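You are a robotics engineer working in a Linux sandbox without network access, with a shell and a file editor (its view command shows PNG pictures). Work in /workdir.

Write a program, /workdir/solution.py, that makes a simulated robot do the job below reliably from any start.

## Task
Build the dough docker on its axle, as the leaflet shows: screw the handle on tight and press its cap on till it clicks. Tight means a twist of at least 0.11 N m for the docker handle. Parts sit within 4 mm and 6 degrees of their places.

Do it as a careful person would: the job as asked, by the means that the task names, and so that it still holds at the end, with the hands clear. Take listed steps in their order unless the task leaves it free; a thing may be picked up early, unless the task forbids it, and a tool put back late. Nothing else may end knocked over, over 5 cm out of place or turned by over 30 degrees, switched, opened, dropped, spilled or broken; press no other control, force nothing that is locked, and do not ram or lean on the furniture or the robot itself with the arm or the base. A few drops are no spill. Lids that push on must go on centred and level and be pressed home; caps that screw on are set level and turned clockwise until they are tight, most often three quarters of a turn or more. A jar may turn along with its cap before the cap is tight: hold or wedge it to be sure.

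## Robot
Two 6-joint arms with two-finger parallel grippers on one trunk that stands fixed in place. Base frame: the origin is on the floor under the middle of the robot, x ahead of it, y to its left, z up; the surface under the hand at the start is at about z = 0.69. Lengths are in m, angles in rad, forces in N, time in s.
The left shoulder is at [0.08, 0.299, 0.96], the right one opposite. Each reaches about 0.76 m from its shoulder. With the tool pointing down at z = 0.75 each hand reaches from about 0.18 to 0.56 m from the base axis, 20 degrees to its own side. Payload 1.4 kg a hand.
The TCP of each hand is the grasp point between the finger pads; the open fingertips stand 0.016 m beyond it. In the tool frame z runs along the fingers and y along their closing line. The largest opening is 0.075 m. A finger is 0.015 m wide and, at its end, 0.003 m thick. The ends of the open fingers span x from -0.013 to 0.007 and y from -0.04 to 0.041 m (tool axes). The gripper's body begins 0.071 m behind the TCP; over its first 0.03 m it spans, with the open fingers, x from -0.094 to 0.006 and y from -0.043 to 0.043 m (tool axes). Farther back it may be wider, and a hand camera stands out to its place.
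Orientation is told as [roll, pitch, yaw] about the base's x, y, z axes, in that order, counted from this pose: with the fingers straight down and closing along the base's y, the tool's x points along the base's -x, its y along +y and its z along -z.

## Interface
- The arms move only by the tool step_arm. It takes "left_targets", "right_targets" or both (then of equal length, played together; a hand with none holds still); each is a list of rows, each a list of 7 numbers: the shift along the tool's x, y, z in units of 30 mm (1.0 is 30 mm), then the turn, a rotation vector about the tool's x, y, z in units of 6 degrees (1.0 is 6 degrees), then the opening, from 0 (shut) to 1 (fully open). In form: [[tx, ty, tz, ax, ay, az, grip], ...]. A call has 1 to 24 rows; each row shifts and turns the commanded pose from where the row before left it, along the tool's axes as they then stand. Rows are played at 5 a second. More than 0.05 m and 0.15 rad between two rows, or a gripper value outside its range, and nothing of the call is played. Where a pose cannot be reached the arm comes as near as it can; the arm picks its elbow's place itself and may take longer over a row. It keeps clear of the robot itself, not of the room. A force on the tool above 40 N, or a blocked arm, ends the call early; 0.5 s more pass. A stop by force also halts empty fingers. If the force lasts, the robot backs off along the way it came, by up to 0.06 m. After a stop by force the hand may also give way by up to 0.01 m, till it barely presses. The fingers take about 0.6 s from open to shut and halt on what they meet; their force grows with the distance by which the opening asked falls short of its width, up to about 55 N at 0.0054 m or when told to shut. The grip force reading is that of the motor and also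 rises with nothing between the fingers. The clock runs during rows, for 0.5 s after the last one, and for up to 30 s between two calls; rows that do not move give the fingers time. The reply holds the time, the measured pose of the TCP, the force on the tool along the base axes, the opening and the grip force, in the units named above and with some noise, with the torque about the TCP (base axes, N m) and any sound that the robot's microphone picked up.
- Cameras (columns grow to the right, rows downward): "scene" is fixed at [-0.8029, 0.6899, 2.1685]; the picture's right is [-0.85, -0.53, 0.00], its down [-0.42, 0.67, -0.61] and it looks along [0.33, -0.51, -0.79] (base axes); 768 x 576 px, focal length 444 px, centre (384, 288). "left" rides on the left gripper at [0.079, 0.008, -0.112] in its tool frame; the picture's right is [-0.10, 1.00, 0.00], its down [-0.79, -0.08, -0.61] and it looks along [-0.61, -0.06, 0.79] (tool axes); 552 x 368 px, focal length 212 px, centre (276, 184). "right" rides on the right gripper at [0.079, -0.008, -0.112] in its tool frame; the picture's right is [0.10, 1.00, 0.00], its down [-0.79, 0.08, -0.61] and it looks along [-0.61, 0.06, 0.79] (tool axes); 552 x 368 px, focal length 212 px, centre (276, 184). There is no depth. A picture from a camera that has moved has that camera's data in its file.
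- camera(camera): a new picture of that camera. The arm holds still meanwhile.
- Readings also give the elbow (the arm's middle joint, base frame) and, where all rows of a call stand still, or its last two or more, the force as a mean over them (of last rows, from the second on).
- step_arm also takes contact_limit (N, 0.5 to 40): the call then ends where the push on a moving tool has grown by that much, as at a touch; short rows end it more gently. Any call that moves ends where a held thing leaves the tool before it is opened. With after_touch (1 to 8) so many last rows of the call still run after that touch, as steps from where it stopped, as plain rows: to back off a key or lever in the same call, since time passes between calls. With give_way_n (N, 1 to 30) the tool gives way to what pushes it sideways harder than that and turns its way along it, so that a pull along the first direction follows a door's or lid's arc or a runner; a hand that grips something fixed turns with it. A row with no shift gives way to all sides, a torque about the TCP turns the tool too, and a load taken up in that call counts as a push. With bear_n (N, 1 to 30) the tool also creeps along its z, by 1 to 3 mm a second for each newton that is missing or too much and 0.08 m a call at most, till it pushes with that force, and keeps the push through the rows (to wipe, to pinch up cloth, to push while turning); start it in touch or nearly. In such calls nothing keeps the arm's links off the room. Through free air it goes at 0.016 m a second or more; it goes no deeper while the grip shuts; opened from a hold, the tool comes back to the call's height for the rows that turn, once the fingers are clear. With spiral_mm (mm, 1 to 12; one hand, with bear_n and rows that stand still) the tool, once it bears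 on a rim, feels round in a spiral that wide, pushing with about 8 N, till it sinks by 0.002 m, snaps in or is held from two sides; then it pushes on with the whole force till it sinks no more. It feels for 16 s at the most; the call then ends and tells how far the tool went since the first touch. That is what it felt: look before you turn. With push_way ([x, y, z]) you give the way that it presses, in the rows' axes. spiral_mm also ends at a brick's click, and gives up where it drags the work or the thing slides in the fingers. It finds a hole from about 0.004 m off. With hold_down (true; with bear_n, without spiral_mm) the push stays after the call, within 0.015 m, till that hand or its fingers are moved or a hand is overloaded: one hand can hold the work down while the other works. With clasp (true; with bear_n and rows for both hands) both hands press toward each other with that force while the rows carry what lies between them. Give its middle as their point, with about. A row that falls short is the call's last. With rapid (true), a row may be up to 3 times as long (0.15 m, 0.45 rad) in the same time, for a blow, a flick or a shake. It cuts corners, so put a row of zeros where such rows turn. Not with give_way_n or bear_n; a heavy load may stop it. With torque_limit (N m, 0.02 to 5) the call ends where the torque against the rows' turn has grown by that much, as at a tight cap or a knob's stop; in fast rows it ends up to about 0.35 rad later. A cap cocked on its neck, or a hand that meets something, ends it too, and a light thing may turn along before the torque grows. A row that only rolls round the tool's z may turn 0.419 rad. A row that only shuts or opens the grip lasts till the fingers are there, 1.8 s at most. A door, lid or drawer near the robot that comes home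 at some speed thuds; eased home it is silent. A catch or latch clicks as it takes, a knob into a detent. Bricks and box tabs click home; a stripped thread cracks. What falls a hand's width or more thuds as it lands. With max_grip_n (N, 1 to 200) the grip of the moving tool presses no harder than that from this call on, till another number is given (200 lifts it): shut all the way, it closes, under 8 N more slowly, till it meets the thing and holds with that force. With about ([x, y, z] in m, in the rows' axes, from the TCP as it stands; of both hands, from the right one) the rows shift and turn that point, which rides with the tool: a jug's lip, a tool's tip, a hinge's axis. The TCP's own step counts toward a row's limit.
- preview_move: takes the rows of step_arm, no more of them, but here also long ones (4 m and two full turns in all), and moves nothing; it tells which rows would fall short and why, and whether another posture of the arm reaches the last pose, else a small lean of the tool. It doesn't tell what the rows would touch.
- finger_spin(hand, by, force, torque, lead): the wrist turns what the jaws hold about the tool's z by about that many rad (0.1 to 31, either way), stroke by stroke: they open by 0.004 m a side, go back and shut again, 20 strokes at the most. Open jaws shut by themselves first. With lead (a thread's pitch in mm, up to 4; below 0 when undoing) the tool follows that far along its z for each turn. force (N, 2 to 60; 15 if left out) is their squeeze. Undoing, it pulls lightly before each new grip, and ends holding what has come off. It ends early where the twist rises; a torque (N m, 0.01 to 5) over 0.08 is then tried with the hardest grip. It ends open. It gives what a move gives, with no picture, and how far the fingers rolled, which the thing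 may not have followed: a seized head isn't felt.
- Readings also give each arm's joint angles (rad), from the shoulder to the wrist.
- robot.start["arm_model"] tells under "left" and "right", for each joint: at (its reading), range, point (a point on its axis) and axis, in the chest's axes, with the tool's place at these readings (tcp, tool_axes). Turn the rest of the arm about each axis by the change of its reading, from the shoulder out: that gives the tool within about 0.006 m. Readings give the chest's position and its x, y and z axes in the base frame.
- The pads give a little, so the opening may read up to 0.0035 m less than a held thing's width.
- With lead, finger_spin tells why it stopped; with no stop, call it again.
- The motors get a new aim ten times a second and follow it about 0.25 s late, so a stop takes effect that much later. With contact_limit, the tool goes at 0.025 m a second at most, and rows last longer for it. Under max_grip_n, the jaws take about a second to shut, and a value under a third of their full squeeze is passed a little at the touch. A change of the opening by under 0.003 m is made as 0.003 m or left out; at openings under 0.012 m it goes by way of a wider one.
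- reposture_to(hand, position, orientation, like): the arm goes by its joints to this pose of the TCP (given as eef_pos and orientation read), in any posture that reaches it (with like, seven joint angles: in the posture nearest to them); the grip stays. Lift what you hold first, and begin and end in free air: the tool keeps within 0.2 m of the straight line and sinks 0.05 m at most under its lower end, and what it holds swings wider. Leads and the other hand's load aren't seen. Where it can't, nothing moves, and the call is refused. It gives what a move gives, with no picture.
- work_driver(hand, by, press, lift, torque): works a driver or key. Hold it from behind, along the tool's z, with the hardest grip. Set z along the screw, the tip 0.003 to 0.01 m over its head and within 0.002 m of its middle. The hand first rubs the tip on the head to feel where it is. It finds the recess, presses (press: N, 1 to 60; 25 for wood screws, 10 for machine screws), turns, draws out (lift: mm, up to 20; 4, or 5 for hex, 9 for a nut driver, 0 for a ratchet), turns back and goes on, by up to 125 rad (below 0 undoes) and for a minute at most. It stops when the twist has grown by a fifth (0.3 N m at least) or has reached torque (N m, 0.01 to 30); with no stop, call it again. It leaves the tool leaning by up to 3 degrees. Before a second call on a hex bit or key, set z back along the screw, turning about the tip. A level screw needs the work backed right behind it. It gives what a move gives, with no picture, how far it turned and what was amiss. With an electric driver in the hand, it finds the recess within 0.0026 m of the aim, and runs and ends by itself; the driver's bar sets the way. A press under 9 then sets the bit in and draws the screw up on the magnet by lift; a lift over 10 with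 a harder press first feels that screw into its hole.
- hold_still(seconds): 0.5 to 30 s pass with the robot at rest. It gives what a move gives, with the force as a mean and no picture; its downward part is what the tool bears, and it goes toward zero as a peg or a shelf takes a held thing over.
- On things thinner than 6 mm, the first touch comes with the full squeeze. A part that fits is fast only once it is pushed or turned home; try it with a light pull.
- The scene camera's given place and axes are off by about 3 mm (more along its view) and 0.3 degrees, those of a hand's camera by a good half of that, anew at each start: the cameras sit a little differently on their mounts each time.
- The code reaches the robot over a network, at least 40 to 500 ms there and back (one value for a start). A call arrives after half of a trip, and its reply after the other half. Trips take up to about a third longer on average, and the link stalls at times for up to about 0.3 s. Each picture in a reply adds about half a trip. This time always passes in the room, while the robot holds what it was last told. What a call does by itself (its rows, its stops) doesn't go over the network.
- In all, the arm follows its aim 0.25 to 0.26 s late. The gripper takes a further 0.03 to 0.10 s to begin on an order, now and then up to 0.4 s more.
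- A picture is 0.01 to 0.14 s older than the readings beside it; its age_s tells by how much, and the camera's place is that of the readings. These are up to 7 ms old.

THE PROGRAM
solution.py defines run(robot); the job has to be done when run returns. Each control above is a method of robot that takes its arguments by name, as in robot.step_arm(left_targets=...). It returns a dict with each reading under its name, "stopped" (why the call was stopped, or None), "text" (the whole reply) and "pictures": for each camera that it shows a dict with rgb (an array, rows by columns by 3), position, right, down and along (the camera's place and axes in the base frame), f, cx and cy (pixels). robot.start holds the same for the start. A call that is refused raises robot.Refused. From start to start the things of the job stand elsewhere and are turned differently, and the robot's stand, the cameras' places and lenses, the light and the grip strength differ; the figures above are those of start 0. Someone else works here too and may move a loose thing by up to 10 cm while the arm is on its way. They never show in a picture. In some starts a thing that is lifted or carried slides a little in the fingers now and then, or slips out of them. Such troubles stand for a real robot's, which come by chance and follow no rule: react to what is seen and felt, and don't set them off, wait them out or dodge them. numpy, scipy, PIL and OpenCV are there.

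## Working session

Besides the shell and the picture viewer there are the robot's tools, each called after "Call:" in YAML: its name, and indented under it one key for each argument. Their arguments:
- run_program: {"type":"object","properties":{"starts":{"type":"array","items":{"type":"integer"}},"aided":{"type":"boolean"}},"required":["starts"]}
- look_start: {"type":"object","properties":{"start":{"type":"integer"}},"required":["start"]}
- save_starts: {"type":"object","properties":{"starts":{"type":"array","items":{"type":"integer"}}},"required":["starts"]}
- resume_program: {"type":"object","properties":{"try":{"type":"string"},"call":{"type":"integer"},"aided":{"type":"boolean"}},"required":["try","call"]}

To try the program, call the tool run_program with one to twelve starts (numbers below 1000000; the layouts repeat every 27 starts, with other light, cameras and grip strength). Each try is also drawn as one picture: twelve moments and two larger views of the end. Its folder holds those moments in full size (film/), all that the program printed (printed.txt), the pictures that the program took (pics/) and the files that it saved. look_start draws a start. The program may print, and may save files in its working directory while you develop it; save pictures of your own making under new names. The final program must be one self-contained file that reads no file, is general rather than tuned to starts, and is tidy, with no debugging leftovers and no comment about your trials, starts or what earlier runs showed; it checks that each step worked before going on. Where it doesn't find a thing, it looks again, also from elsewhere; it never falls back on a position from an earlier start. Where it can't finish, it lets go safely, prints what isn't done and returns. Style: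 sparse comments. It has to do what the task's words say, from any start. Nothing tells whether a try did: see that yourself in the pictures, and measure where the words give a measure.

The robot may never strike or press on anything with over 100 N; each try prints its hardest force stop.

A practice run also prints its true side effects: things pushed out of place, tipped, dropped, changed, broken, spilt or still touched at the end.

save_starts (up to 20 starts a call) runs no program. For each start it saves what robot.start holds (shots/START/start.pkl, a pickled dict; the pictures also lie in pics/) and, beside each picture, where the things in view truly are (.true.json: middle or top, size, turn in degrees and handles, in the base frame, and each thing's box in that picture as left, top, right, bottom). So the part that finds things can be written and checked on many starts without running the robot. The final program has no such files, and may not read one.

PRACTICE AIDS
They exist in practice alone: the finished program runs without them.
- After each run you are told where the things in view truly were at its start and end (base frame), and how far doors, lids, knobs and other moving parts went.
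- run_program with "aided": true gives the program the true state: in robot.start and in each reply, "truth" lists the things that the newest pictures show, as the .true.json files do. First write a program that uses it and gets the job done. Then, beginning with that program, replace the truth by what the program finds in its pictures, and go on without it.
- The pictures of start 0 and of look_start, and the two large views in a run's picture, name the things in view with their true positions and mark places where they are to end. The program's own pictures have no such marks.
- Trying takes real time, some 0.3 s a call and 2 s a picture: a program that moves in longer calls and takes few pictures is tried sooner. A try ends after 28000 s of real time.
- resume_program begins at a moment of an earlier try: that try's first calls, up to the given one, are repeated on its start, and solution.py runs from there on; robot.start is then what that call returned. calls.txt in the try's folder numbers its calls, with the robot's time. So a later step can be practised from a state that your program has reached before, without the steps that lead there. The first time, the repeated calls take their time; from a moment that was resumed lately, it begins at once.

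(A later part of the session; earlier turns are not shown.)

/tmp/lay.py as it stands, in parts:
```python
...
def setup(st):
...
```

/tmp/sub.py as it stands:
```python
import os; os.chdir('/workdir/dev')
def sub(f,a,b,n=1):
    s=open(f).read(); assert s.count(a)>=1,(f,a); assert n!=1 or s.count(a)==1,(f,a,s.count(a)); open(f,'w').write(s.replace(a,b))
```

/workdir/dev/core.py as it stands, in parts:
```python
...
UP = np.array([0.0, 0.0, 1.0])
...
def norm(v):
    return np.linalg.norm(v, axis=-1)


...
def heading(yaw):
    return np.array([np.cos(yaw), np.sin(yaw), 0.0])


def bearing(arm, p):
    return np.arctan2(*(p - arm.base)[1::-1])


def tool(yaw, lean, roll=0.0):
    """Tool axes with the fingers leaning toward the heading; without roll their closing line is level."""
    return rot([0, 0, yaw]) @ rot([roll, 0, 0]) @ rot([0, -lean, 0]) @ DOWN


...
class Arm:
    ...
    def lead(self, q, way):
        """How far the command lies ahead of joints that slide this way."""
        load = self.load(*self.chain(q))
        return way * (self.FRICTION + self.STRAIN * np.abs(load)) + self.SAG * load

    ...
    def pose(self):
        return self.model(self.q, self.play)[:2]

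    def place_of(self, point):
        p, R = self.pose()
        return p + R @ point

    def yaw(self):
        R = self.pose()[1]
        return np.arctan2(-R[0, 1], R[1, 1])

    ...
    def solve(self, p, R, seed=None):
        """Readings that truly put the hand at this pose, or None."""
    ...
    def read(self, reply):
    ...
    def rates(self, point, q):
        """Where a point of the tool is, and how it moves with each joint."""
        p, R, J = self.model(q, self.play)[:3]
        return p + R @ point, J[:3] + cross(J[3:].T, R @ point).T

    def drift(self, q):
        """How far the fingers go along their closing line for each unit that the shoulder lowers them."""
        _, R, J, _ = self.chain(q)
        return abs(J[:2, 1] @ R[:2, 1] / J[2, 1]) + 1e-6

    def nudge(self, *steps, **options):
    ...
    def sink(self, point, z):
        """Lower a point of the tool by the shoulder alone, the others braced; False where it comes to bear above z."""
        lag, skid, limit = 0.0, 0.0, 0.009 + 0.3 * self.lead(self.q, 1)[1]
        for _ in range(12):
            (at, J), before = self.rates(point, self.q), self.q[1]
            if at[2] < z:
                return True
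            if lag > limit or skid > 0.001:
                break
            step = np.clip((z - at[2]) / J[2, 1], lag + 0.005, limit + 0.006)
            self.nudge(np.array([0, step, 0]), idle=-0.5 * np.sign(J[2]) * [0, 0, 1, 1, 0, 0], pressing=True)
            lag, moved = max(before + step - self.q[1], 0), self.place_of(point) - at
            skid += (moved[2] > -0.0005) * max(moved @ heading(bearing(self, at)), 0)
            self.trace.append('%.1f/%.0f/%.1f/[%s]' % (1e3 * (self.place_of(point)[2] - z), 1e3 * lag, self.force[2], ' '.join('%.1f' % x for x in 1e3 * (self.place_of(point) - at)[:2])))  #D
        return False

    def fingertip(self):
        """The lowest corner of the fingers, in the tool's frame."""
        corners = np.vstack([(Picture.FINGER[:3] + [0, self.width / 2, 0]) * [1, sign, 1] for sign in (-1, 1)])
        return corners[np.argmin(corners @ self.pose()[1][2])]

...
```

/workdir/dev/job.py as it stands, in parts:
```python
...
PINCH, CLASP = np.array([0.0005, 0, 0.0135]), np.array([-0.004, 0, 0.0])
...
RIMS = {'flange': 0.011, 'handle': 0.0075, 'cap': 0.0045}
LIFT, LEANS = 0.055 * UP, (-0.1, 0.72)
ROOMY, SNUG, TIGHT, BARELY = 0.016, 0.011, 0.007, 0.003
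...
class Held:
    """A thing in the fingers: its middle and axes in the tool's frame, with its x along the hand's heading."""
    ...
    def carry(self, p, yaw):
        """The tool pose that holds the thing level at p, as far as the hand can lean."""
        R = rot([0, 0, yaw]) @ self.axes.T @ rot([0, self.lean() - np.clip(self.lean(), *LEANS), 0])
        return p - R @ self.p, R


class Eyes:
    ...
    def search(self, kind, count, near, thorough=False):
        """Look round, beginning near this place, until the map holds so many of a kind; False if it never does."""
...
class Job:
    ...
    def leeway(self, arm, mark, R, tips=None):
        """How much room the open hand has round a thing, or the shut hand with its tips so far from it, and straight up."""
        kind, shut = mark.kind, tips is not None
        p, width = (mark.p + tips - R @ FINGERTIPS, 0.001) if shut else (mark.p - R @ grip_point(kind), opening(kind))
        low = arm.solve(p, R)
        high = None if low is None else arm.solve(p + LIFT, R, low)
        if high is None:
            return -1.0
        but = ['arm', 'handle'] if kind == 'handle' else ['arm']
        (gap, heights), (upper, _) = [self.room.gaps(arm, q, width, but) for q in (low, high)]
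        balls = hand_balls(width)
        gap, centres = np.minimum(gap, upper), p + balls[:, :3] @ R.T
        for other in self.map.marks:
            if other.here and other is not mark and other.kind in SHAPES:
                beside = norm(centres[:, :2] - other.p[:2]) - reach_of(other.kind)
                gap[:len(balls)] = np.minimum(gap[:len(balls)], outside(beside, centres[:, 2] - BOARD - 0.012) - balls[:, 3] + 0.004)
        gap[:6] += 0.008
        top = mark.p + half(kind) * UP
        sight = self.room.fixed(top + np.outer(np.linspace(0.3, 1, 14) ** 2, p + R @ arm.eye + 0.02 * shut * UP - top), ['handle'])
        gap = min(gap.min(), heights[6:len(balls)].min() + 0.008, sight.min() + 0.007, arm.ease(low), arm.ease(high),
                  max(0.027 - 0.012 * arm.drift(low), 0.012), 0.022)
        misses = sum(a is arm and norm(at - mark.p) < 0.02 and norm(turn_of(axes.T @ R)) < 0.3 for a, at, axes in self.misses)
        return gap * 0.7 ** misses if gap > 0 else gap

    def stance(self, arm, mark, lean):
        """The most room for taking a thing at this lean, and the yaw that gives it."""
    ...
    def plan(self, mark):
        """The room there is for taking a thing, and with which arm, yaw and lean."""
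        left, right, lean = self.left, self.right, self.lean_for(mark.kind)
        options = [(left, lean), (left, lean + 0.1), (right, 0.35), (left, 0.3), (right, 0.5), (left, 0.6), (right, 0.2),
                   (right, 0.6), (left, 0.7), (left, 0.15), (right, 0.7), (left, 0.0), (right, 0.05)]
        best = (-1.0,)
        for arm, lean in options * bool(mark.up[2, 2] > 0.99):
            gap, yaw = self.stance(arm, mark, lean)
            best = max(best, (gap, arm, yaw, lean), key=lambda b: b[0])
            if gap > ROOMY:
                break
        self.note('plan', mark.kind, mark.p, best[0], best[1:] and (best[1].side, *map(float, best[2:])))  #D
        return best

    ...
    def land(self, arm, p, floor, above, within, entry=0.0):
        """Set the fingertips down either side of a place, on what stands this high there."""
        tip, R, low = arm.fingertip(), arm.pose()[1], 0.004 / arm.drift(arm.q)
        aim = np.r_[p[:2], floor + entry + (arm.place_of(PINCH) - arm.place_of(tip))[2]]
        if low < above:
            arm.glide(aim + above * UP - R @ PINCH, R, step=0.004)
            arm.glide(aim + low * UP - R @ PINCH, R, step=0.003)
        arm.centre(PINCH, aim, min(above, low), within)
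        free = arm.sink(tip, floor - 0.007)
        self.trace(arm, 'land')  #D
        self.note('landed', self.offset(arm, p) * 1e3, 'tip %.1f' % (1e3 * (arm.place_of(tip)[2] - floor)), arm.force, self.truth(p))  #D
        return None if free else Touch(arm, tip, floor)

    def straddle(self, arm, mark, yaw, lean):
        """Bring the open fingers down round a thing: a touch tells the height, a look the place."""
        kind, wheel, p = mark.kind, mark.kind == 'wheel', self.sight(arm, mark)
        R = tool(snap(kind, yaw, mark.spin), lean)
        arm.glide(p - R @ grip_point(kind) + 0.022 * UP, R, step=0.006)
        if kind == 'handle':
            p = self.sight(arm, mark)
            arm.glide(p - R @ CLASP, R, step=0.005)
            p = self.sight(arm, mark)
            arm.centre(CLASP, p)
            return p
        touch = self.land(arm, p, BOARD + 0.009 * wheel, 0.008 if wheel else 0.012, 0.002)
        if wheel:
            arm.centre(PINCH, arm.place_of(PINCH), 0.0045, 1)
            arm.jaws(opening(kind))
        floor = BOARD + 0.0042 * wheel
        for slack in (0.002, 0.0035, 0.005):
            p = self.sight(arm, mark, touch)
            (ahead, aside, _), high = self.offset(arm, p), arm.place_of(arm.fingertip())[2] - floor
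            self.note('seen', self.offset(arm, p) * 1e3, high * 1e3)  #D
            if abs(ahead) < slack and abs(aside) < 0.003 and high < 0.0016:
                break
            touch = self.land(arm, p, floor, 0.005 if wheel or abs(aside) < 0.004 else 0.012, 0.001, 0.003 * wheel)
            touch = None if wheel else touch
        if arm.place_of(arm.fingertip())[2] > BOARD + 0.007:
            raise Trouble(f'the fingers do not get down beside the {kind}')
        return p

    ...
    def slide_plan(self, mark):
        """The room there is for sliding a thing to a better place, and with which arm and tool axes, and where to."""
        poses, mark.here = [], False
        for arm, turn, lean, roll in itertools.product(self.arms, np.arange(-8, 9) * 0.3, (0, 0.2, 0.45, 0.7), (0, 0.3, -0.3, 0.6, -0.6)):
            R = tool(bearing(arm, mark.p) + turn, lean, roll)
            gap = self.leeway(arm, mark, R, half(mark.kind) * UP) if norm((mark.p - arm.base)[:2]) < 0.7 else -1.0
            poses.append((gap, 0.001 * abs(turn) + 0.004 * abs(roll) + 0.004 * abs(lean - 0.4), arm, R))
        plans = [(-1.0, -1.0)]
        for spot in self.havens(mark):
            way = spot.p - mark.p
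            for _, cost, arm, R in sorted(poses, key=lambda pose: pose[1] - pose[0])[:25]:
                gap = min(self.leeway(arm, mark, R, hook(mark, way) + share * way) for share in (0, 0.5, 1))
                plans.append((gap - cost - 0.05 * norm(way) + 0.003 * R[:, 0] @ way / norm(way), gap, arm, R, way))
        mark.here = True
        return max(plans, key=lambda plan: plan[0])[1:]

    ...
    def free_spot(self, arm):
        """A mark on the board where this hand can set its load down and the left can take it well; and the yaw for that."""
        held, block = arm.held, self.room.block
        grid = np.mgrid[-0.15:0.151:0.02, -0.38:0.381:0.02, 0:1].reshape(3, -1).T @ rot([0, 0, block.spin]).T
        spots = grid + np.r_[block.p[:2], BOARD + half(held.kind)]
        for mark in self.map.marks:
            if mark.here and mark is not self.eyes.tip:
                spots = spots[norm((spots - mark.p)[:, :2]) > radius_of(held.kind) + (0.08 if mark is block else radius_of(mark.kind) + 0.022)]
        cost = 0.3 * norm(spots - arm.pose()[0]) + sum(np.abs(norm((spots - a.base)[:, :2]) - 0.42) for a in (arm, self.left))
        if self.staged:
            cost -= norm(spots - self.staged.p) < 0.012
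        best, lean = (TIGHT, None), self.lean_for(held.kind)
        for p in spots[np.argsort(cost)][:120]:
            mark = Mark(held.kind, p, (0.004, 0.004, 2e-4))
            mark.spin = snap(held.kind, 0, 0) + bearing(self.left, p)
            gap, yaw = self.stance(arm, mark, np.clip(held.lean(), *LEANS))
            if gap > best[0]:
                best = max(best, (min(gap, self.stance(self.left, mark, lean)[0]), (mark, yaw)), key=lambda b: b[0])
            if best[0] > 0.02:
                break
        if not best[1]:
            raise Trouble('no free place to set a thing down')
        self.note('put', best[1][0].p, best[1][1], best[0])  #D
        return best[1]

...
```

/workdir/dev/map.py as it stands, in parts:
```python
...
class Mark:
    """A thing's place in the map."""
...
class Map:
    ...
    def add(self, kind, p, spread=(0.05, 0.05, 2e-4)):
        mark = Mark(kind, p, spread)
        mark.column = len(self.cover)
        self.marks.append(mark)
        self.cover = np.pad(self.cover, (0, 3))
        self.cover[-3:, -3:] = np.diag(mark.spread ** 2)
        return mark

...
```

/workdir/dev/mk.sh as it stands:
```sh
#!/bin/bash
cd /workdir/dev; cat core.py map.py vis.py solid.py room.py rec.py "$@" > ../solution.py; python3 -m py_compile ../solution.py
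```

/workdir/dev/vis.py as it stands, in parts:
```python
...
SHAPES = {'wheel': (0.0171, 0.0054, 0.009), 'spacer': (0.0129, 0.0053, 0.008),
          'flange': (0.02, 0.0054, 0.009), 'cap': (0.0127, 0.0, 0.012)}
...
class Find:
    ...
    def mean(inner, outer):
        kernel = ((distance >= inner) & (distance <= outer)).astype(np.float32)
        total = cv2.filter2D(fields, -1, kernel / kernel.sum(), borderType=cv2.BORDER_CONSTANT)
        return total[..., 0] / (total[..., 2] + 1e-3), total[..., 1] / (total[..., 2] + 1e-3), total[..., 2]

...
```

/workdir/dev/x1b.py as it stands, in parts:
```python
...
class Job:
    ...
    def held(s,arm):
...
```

```bash
cd /workdir/runs; cat > /tmp/t43.py <<'E'
import re,glob,sys,numpy as np
for b in sys.argv[1:]:
    R=[];tries=[]
    for f in sorted(glob.glob('/workdir/runs/%s_start*/notes.txt'%b)):
        seen=None;kind=None;n=0
        for l in open(f):
            if '] plan ' in l: n=0
            if '] landed' in l: n+=1; land=[float(x) for x in re.search(r'landed \[(.*?)\]',l).group(1).split()]; tip=float(re.search(r'tip (\S+)',l).group(1)); kind='wheel' if 'TRUE wheel' in l else ''; fz=float(re.findall(r'\[([^\]]*)\]',l)[2].split()[2]); seen=None
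            if '] seen' in l: seen=[float(x) for x in re.search(r'seen \[(.*?)\]',l).group(1).split()]+[float(l.split()[-1])]
            if '] shut' in l and kind=='wheel':
                w=float(l.split()[2]); d=[float(x) for x in re.findall(r'\[([^\]]*)\]',l)[1].split()]
                R.append((seen or land+[tip])+[abs(w-0.0328)<0.002,n,d[2],fz]); kind=None
    R=np.array(R,float); np.set_printoptions(precision=2,suppress=True,linewidth=200)
    print(b,len(R),'ok',R[:,4].sum(),'landings',R[:,5].mean())
    for name,S in (('ok',R[R[:,4]>0]),('bad',R[R[:,4]==0])):
        if len(S): print(' ',name,'ahead,aside,up,high,ok,n,zshut,fz mean',S.mean(0),'sd',S.std(0))
    print('  high',np.histogram(R[:,3],[-9,-1,-.5,0,.5,1,1.5,2,9])[0],'bad',np.histogram(R[R[:,4]==0,3],[-9,-1,-.5,0,.5,1,1.5,2,9])[0])
    print('  ahead',np.histogram(R[:,0],[-9,-3,-2,-1,0,1,2,3,9])[0],'mean high',np.array([R[(R[:,0]>a)&(R[:,0]<=c),3].mean() if ((R[:,0]>a)&(R[:,0]<=c)).any() else np.nan for a,c in zip([-9,-3,-2,-1,0,1,2,3],[-3,-2,-1,0,1,2,3,9])]))
E
python3 /tmp/t43.py 025 027
```

```text
025 101 ok 100.0 landings 2.0495049504950495
  ok ahead,aside,up,high,ok,n,zshut,fz mean [ 1.65 -0.09  3.8  -0.65  1.    2.05  4.53  5.32] sd [0.99 0.72 0.51 0.62 0.   0.22 0.41 1.39]
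  bad ahead,aside,up,high,ok,n,zshut,fz mean [ 0.69  0.47  3.91 -0.64  0.    2.    4.56  5.9 ] sd [0. 0. 0. 0. 0. 0. 0. 0.]
  high [26 45 19  5  2  3  1  0] bad [0 1 0 0 0 0 0 0]
  ahead [ 0  0  1  3 21 33 40  3] mean high [  nan   nan -0.46 -0.72 -0.16 -0.6  -0.9  -1.15]
027 100 ok 88.0 landings 2.23
  ok ahead,aside,up,high,ok,n,zshut,fz mean [ 0.68 -0.14  4.31 -0.22  1.    2.2   4.76  5.53] sd [1.7  0.99 1.08 1.1  0.   0.55 0.78 1.48]
  bad ahead,aside,up,high,ok,n,zshut,fz mean [-1.23 -0.52  5.89  1.32  0.    2.42  6.39  7.17] sd [0.88 0.55 0.37 0.34 0.   0.64 2.94 1.85]
  high [24 26  8  6  5 17 12  2] bad [0 0 0 0 3 5 3 1]
  ahead [ 3  7 14 16 16 23 15  6] mean high [ 1.25  0.47  1.04  1.03 -0.18 -0.66 -1.13 -1.2 ]
```

```bash
cd /workdir/dev; PYTHONPATH=/tmp python3 - <<'E'
from sub import *
J='job.py'
sub('core.py',"        return abs(J[:2, 1] @ R[:2, 1] / J[2, 1]) + 1e-6\n","        return J[:2, 1] @ R[:2, 1] / J[2, 1]\n")
sub('core.py','for each unit that the shoulder lowers them','for each unit that the shoulder lifts them')
sub(J,"max(0.027 - 0.012 * arm.drift(low), 0.012)","max(0.027 - 0.012 * abs(arm.drift(low)), 0.012)")
sub(J,'''        """Set the fingertips down either side of a place, on what stands this high there."""
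        tip, R, low = arm.fingertip(), arm.pose()[1], 0.004 / arm.drift(arm.q)
        aim = np.r_[p[:2], floor + entry + (arm.place_of(PINCH) - arm.place_of(tip))[2]]
''','''        """Set the fingertips down on what stands this high at a place, evenly either side of it so far above that."""
        tip, R, drift = arm.fingertip(), arm.pose()[1], arm.drift(arm.q)
        aim = np.r_[(p - entry * drift * R[:, 1])[:2], floor + (arm.place_of(PINCH) - arm.place_of(tip))[2]]
        low = 0.004 / max(abs(drift), 0.01)
''')
sub(J,"""            if abs(ahead) < slack and abs(aside) < 0.003 and high < 0.0016:
                break
            touch = self.land(arm, p, floor, 0.005 if wheel or abs(aside) < 0.004 else 0.012, 0.001, 0.003 * wheel)
            touch = None if wheel else touch
""","""            if abs(ahead) < slack and abs(aside) < 0.003 and high < (0.0007 if wheel else 0.0016):
                break
            if wheel:
                touch = None
                self.land(arm, p + 0.0007 * heading(arm.yaw()), floor, 0.008, 0.001, 0.003)
            else:
                touch = self.land(arm, p, floor, 0.005 if abs(aside) < 0.004 else 0.012, 0.001)
""")
sub('core.py',"""        lag, skid, limit = 0.0, 0.0, 0.009 + 0.3 * self.lead(self.q, 1)[1]
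        for _ in range(12):
            (at, J), before = self.rates(point, self.q), self.q[1]
            if at[2] < z:
                return True
            if lag > limit or skid > 0.001:
                break
            step = np.clip((z - at[2]) / J[2, 1], lag + 0.005, limit + 0.006)
""","""        lag, skid, drag, limit = 0.0, 0.0, 0.0, 0.009 + 0.3 * self.lead(self.q, 1)[1]
        for _ in range(20):
            (at, J), before = self.rates(point, self.q), self.q[1]
            if at[2] < z:
                return True
            if lag > limit or skid > 0.001 or drag > 0.0015:
                break
            # Near the shoulder the swing is flat, and a touch shows as a drag toward the robot.
            slant = norm(J[:2, 1]) / abs(J[2, 1])
            step = np.clip((z - at[2]) / J[2, 1], lag + 0.005, min(limit + 0.006, lag + 0.009 if slant > 1.1 else 1))
""")
sub('core.py',"""            skid += (moved[2] > -0.0005) * max(moved @ heading(bearing(self, at)), 0)
""","""            out = moved @ heading(bearing(self, at))
            skid += (moved[2] > -0.0005) * max(out, 0)
            drag += (slant > 1.1) * (slant * moved[2] - out)
""")
sub(J,"LIFT, LEANS = 0.055 * UP, (-0.1, 0.72)","LIFT, LEANS = 0.055 * UP, (-0.65, 0.72)")
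sub(J,"(right, 0.7), (left, 0.0), (right, 0.05)]","(right, 0.7), (left, 0.0), (right, 0.05)]\n        options += [(arm, back) for back in (-0.25, -0.45, -0.6) for arm in self.arms]")
sub(J,"        for arm, turn, lean, roll in itertools.product(self.arms, np.arange(-8, 9) * 0.3, (0, 0.2, 0.45, 0.7), (0, 0.3, -0.3, 0.6, -0.6)):",
"        leans, rolls = (-0.65, -0.35, 0, 0.2, 0.45, 0.7), (0, 0.3, -0.3, 0.6, -0.6)\n        for arm, turn, lean, roll in itertools.product(self.arms, np.arange(-8, 9) * 0.3, leans, rolls):")
sub(J,"""        cost = 0.3 * norm(spots - arm.pose()[0]) + sum(np.abs(norm((spots - a.base)[:, :2]) - 0.42) for a in (arm, self.left))
""","""        reaches = ((arm, 0.42 + 0.25 * min(held.lean(), 0), 1.1), (self.left, 0.42, 1.0))
        cost = 0.3 * norm(spots - arm.pose()[0]) + sum(w * np.abs(norm((spots - a.base)[:, :2]) - r) for a, r, w in reaches)
""")
E
./mk.sh job.py; cat > /tmp/t44.py <<'E'
exec(open('/tmp/lay.py').read())
job=setup(12); arm=job.left
for m in job.map.marks:
    if m.kind in SHAPES: m.here=False
for lean in (-0.25,-0.45,-0.6):
    print(lean,[round(1e3*job.stance(arm,Mark('flange',[0.08+r,0.36,0.7065],(1,1,1)),lean)[0]) for r in np.arange(0.1,0.45,0.03)])
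for kind in ('flange','wheel'):
  for x,y in ((0.175,0.25),(0.185,0.24),(0.185,0.35),(0.2,0.246),(0.2,0.344),(0.19,0.1),(0.22,0.3)):
        m=job.map.add(kind,[x,y,0.7065]); p=job.plan(m); s=''
        if p[0]<SNUG: q=job.slide_plan(m); s='slide %.4f'%q[0]+(' %s %s %s'%(q[1].side,q[2][:,2],q[3]) if q[1:] else '')
        m.here=False
        print(kind,x,y,'%.4f'%p[0],p[1:] and (p[1].side,round(float(p[2]),2),p[3]),s,flush=True)
for lean in (-0.25,-0.45,-0.6):
    arm.held=Held('wheel',PINCH,tool(0,lean).T); arm.q=arm.solve(*arm.held.carry(np.array([0.21,0.34,0.76]),0.3))
    t=time.time(); m,yaw=job.free_spot(arm); print(lean,m.p,yaw,time.time()-t)
E
python3 /tmp/t44.py
```

```text
-0.25 [-24, -1, 22, 22, 22, 22, 22, 22, 22, 22, 22, 21]
-0.45 [-9, 17, 22, 22, 22, 22, 22, 22, 22, 22, 21, 20]
-0.6 [7, 22, 22, 22, 22, 22, 22, 22, 21, 21, 21, 21]
flange 0.175 0.25 0.0031 ('left', 0.23, -0.6) slide -1.0000
flange 0.185 0.24 0.0117 ('left', 0.35, -0.6) 
flange 0.185 0.35 0.0119 ('left', 0.06, -0.6) 
flange 0.2 0.246 0.0177 ('left', 0.43, -0.6) 
flange 0.2 0.344 0.0220 ('left', 0.31, -0.6) 
flange 0.19 0.1 0.0164 ('left', -0.19, -0.6) 
flange 0.22 0.3 0.0215 ('left', 0.0, -0.45) 
wheel 0.175 0.25 0.0031 ('left', 0.26, -0.6) slide -1.0000
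wheel 0.185 0.24 0.0016 ('left', 0.26, -0.6) slide -1.0000
wheel 0.185 0.35 0.0118 ('left', -0.26, -0.6) 
wheel 0.2 0.246 0.0126 ('left', 0.79, -0.6) 
wheel 0.2 0.344 0.0220 ('left', 0.26, -0.6) 
wheel 0.19 0.1 0.0163 ('left', -0.26, -0.6) 
wheel 0.22 0.3 0.0220 ('left', 0.26, -0.45) 
-0.25 [0.409 0.39  0.706] 0.2528 0.020172595977783203
-0.45 [0.349 0.41  0.706] 0.3642 0.01749563217163086
-0.6 [0.329 0.33  0.706] 0.1116 0.022975444793701172
```

```bash
cd /workdir; ls; ls dev; wc -l dev/*.py solution.py; cat dev/mk.sh; cat dev/sum.sh
```

```text
__pycache__
dev
pics
runs
shots
solution.py
start0
core.py
core_v2.py
core_v3.py
core_v5.py
crops.py
e1.py
e2.py
e3.py
e4.py
harness.py
job.py
job_v1.py
job_v2.py
job_v3.py
job_v4.py
job_v5.py
lib0.py
map.py
mk.sh
mont.py
pics.py
rec.py
replay.py
room.py
room_v3.py
solid.py
sum.sh
vis.py
vis0.py
vis1.py
vis_v3.py
x1.py
x1b.py
x2.py
x3.py
x4.py
x5.py
x6.py
x7.py
   388 dev/core.py
   345 dev/core_v2.py
   369 dev/core_v3.py
   382 dev/core_v5.py
    17 dev/crops.py
    21 dev/e1.py
    28 dev/e2.py
    43 dev/e3.py
    29 dev/e4.py
    47 dev/harness.py
   901 dev/job.py
   603 dev/job_v1.py
   661 dev/job_v2.py
   672 dev/job_v3.py
   754 dev/job_v4.py
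   812 dev/job_v5.py
    68 dev/lib0.py
   213 dev/map.py
    17 dev/mont.py
    15 dev/pics.py
    30 dev/rec.py
    34 dev/replay.py
   141 dev/room.py
   124 dev/room_v3.py
   114 dev/solid.py
   241 dev/vis.py
    95 dev/vis0.py
   201 dev/vis1.py
   240 dev/vis_v3.py
   132 dev/x1.py
   117 dev/x1b.py
    25 dev/x2.py
    95 dev/x3.py
    40 dev/x4.py
    28 dev/x5.py
    31 dev/x6.py
    25 dev/x7.py
  2028 solution.py
 10126 total
#!/bin/bash
cd /workdir/dev; cat core.py map.py vis.py solid.py room.py rec.py "$@" > ../solution.py; python3 -m py_compile ../solution.py
#!/bin/bash
for d in /workdir/runs/$1_start*; do echo "== $(basename $d) $(tail -1 $d/notes.txt | cut -c1-150)"; grep -h "TROUBLE\|DROPPED\|Error\|tipped\|slid \|STOP.*force\|crack\|thud" $d/notes.txt | sed 's/  */ /g' | cut -c1-${2:-130} | head -${3:-12}; done
```

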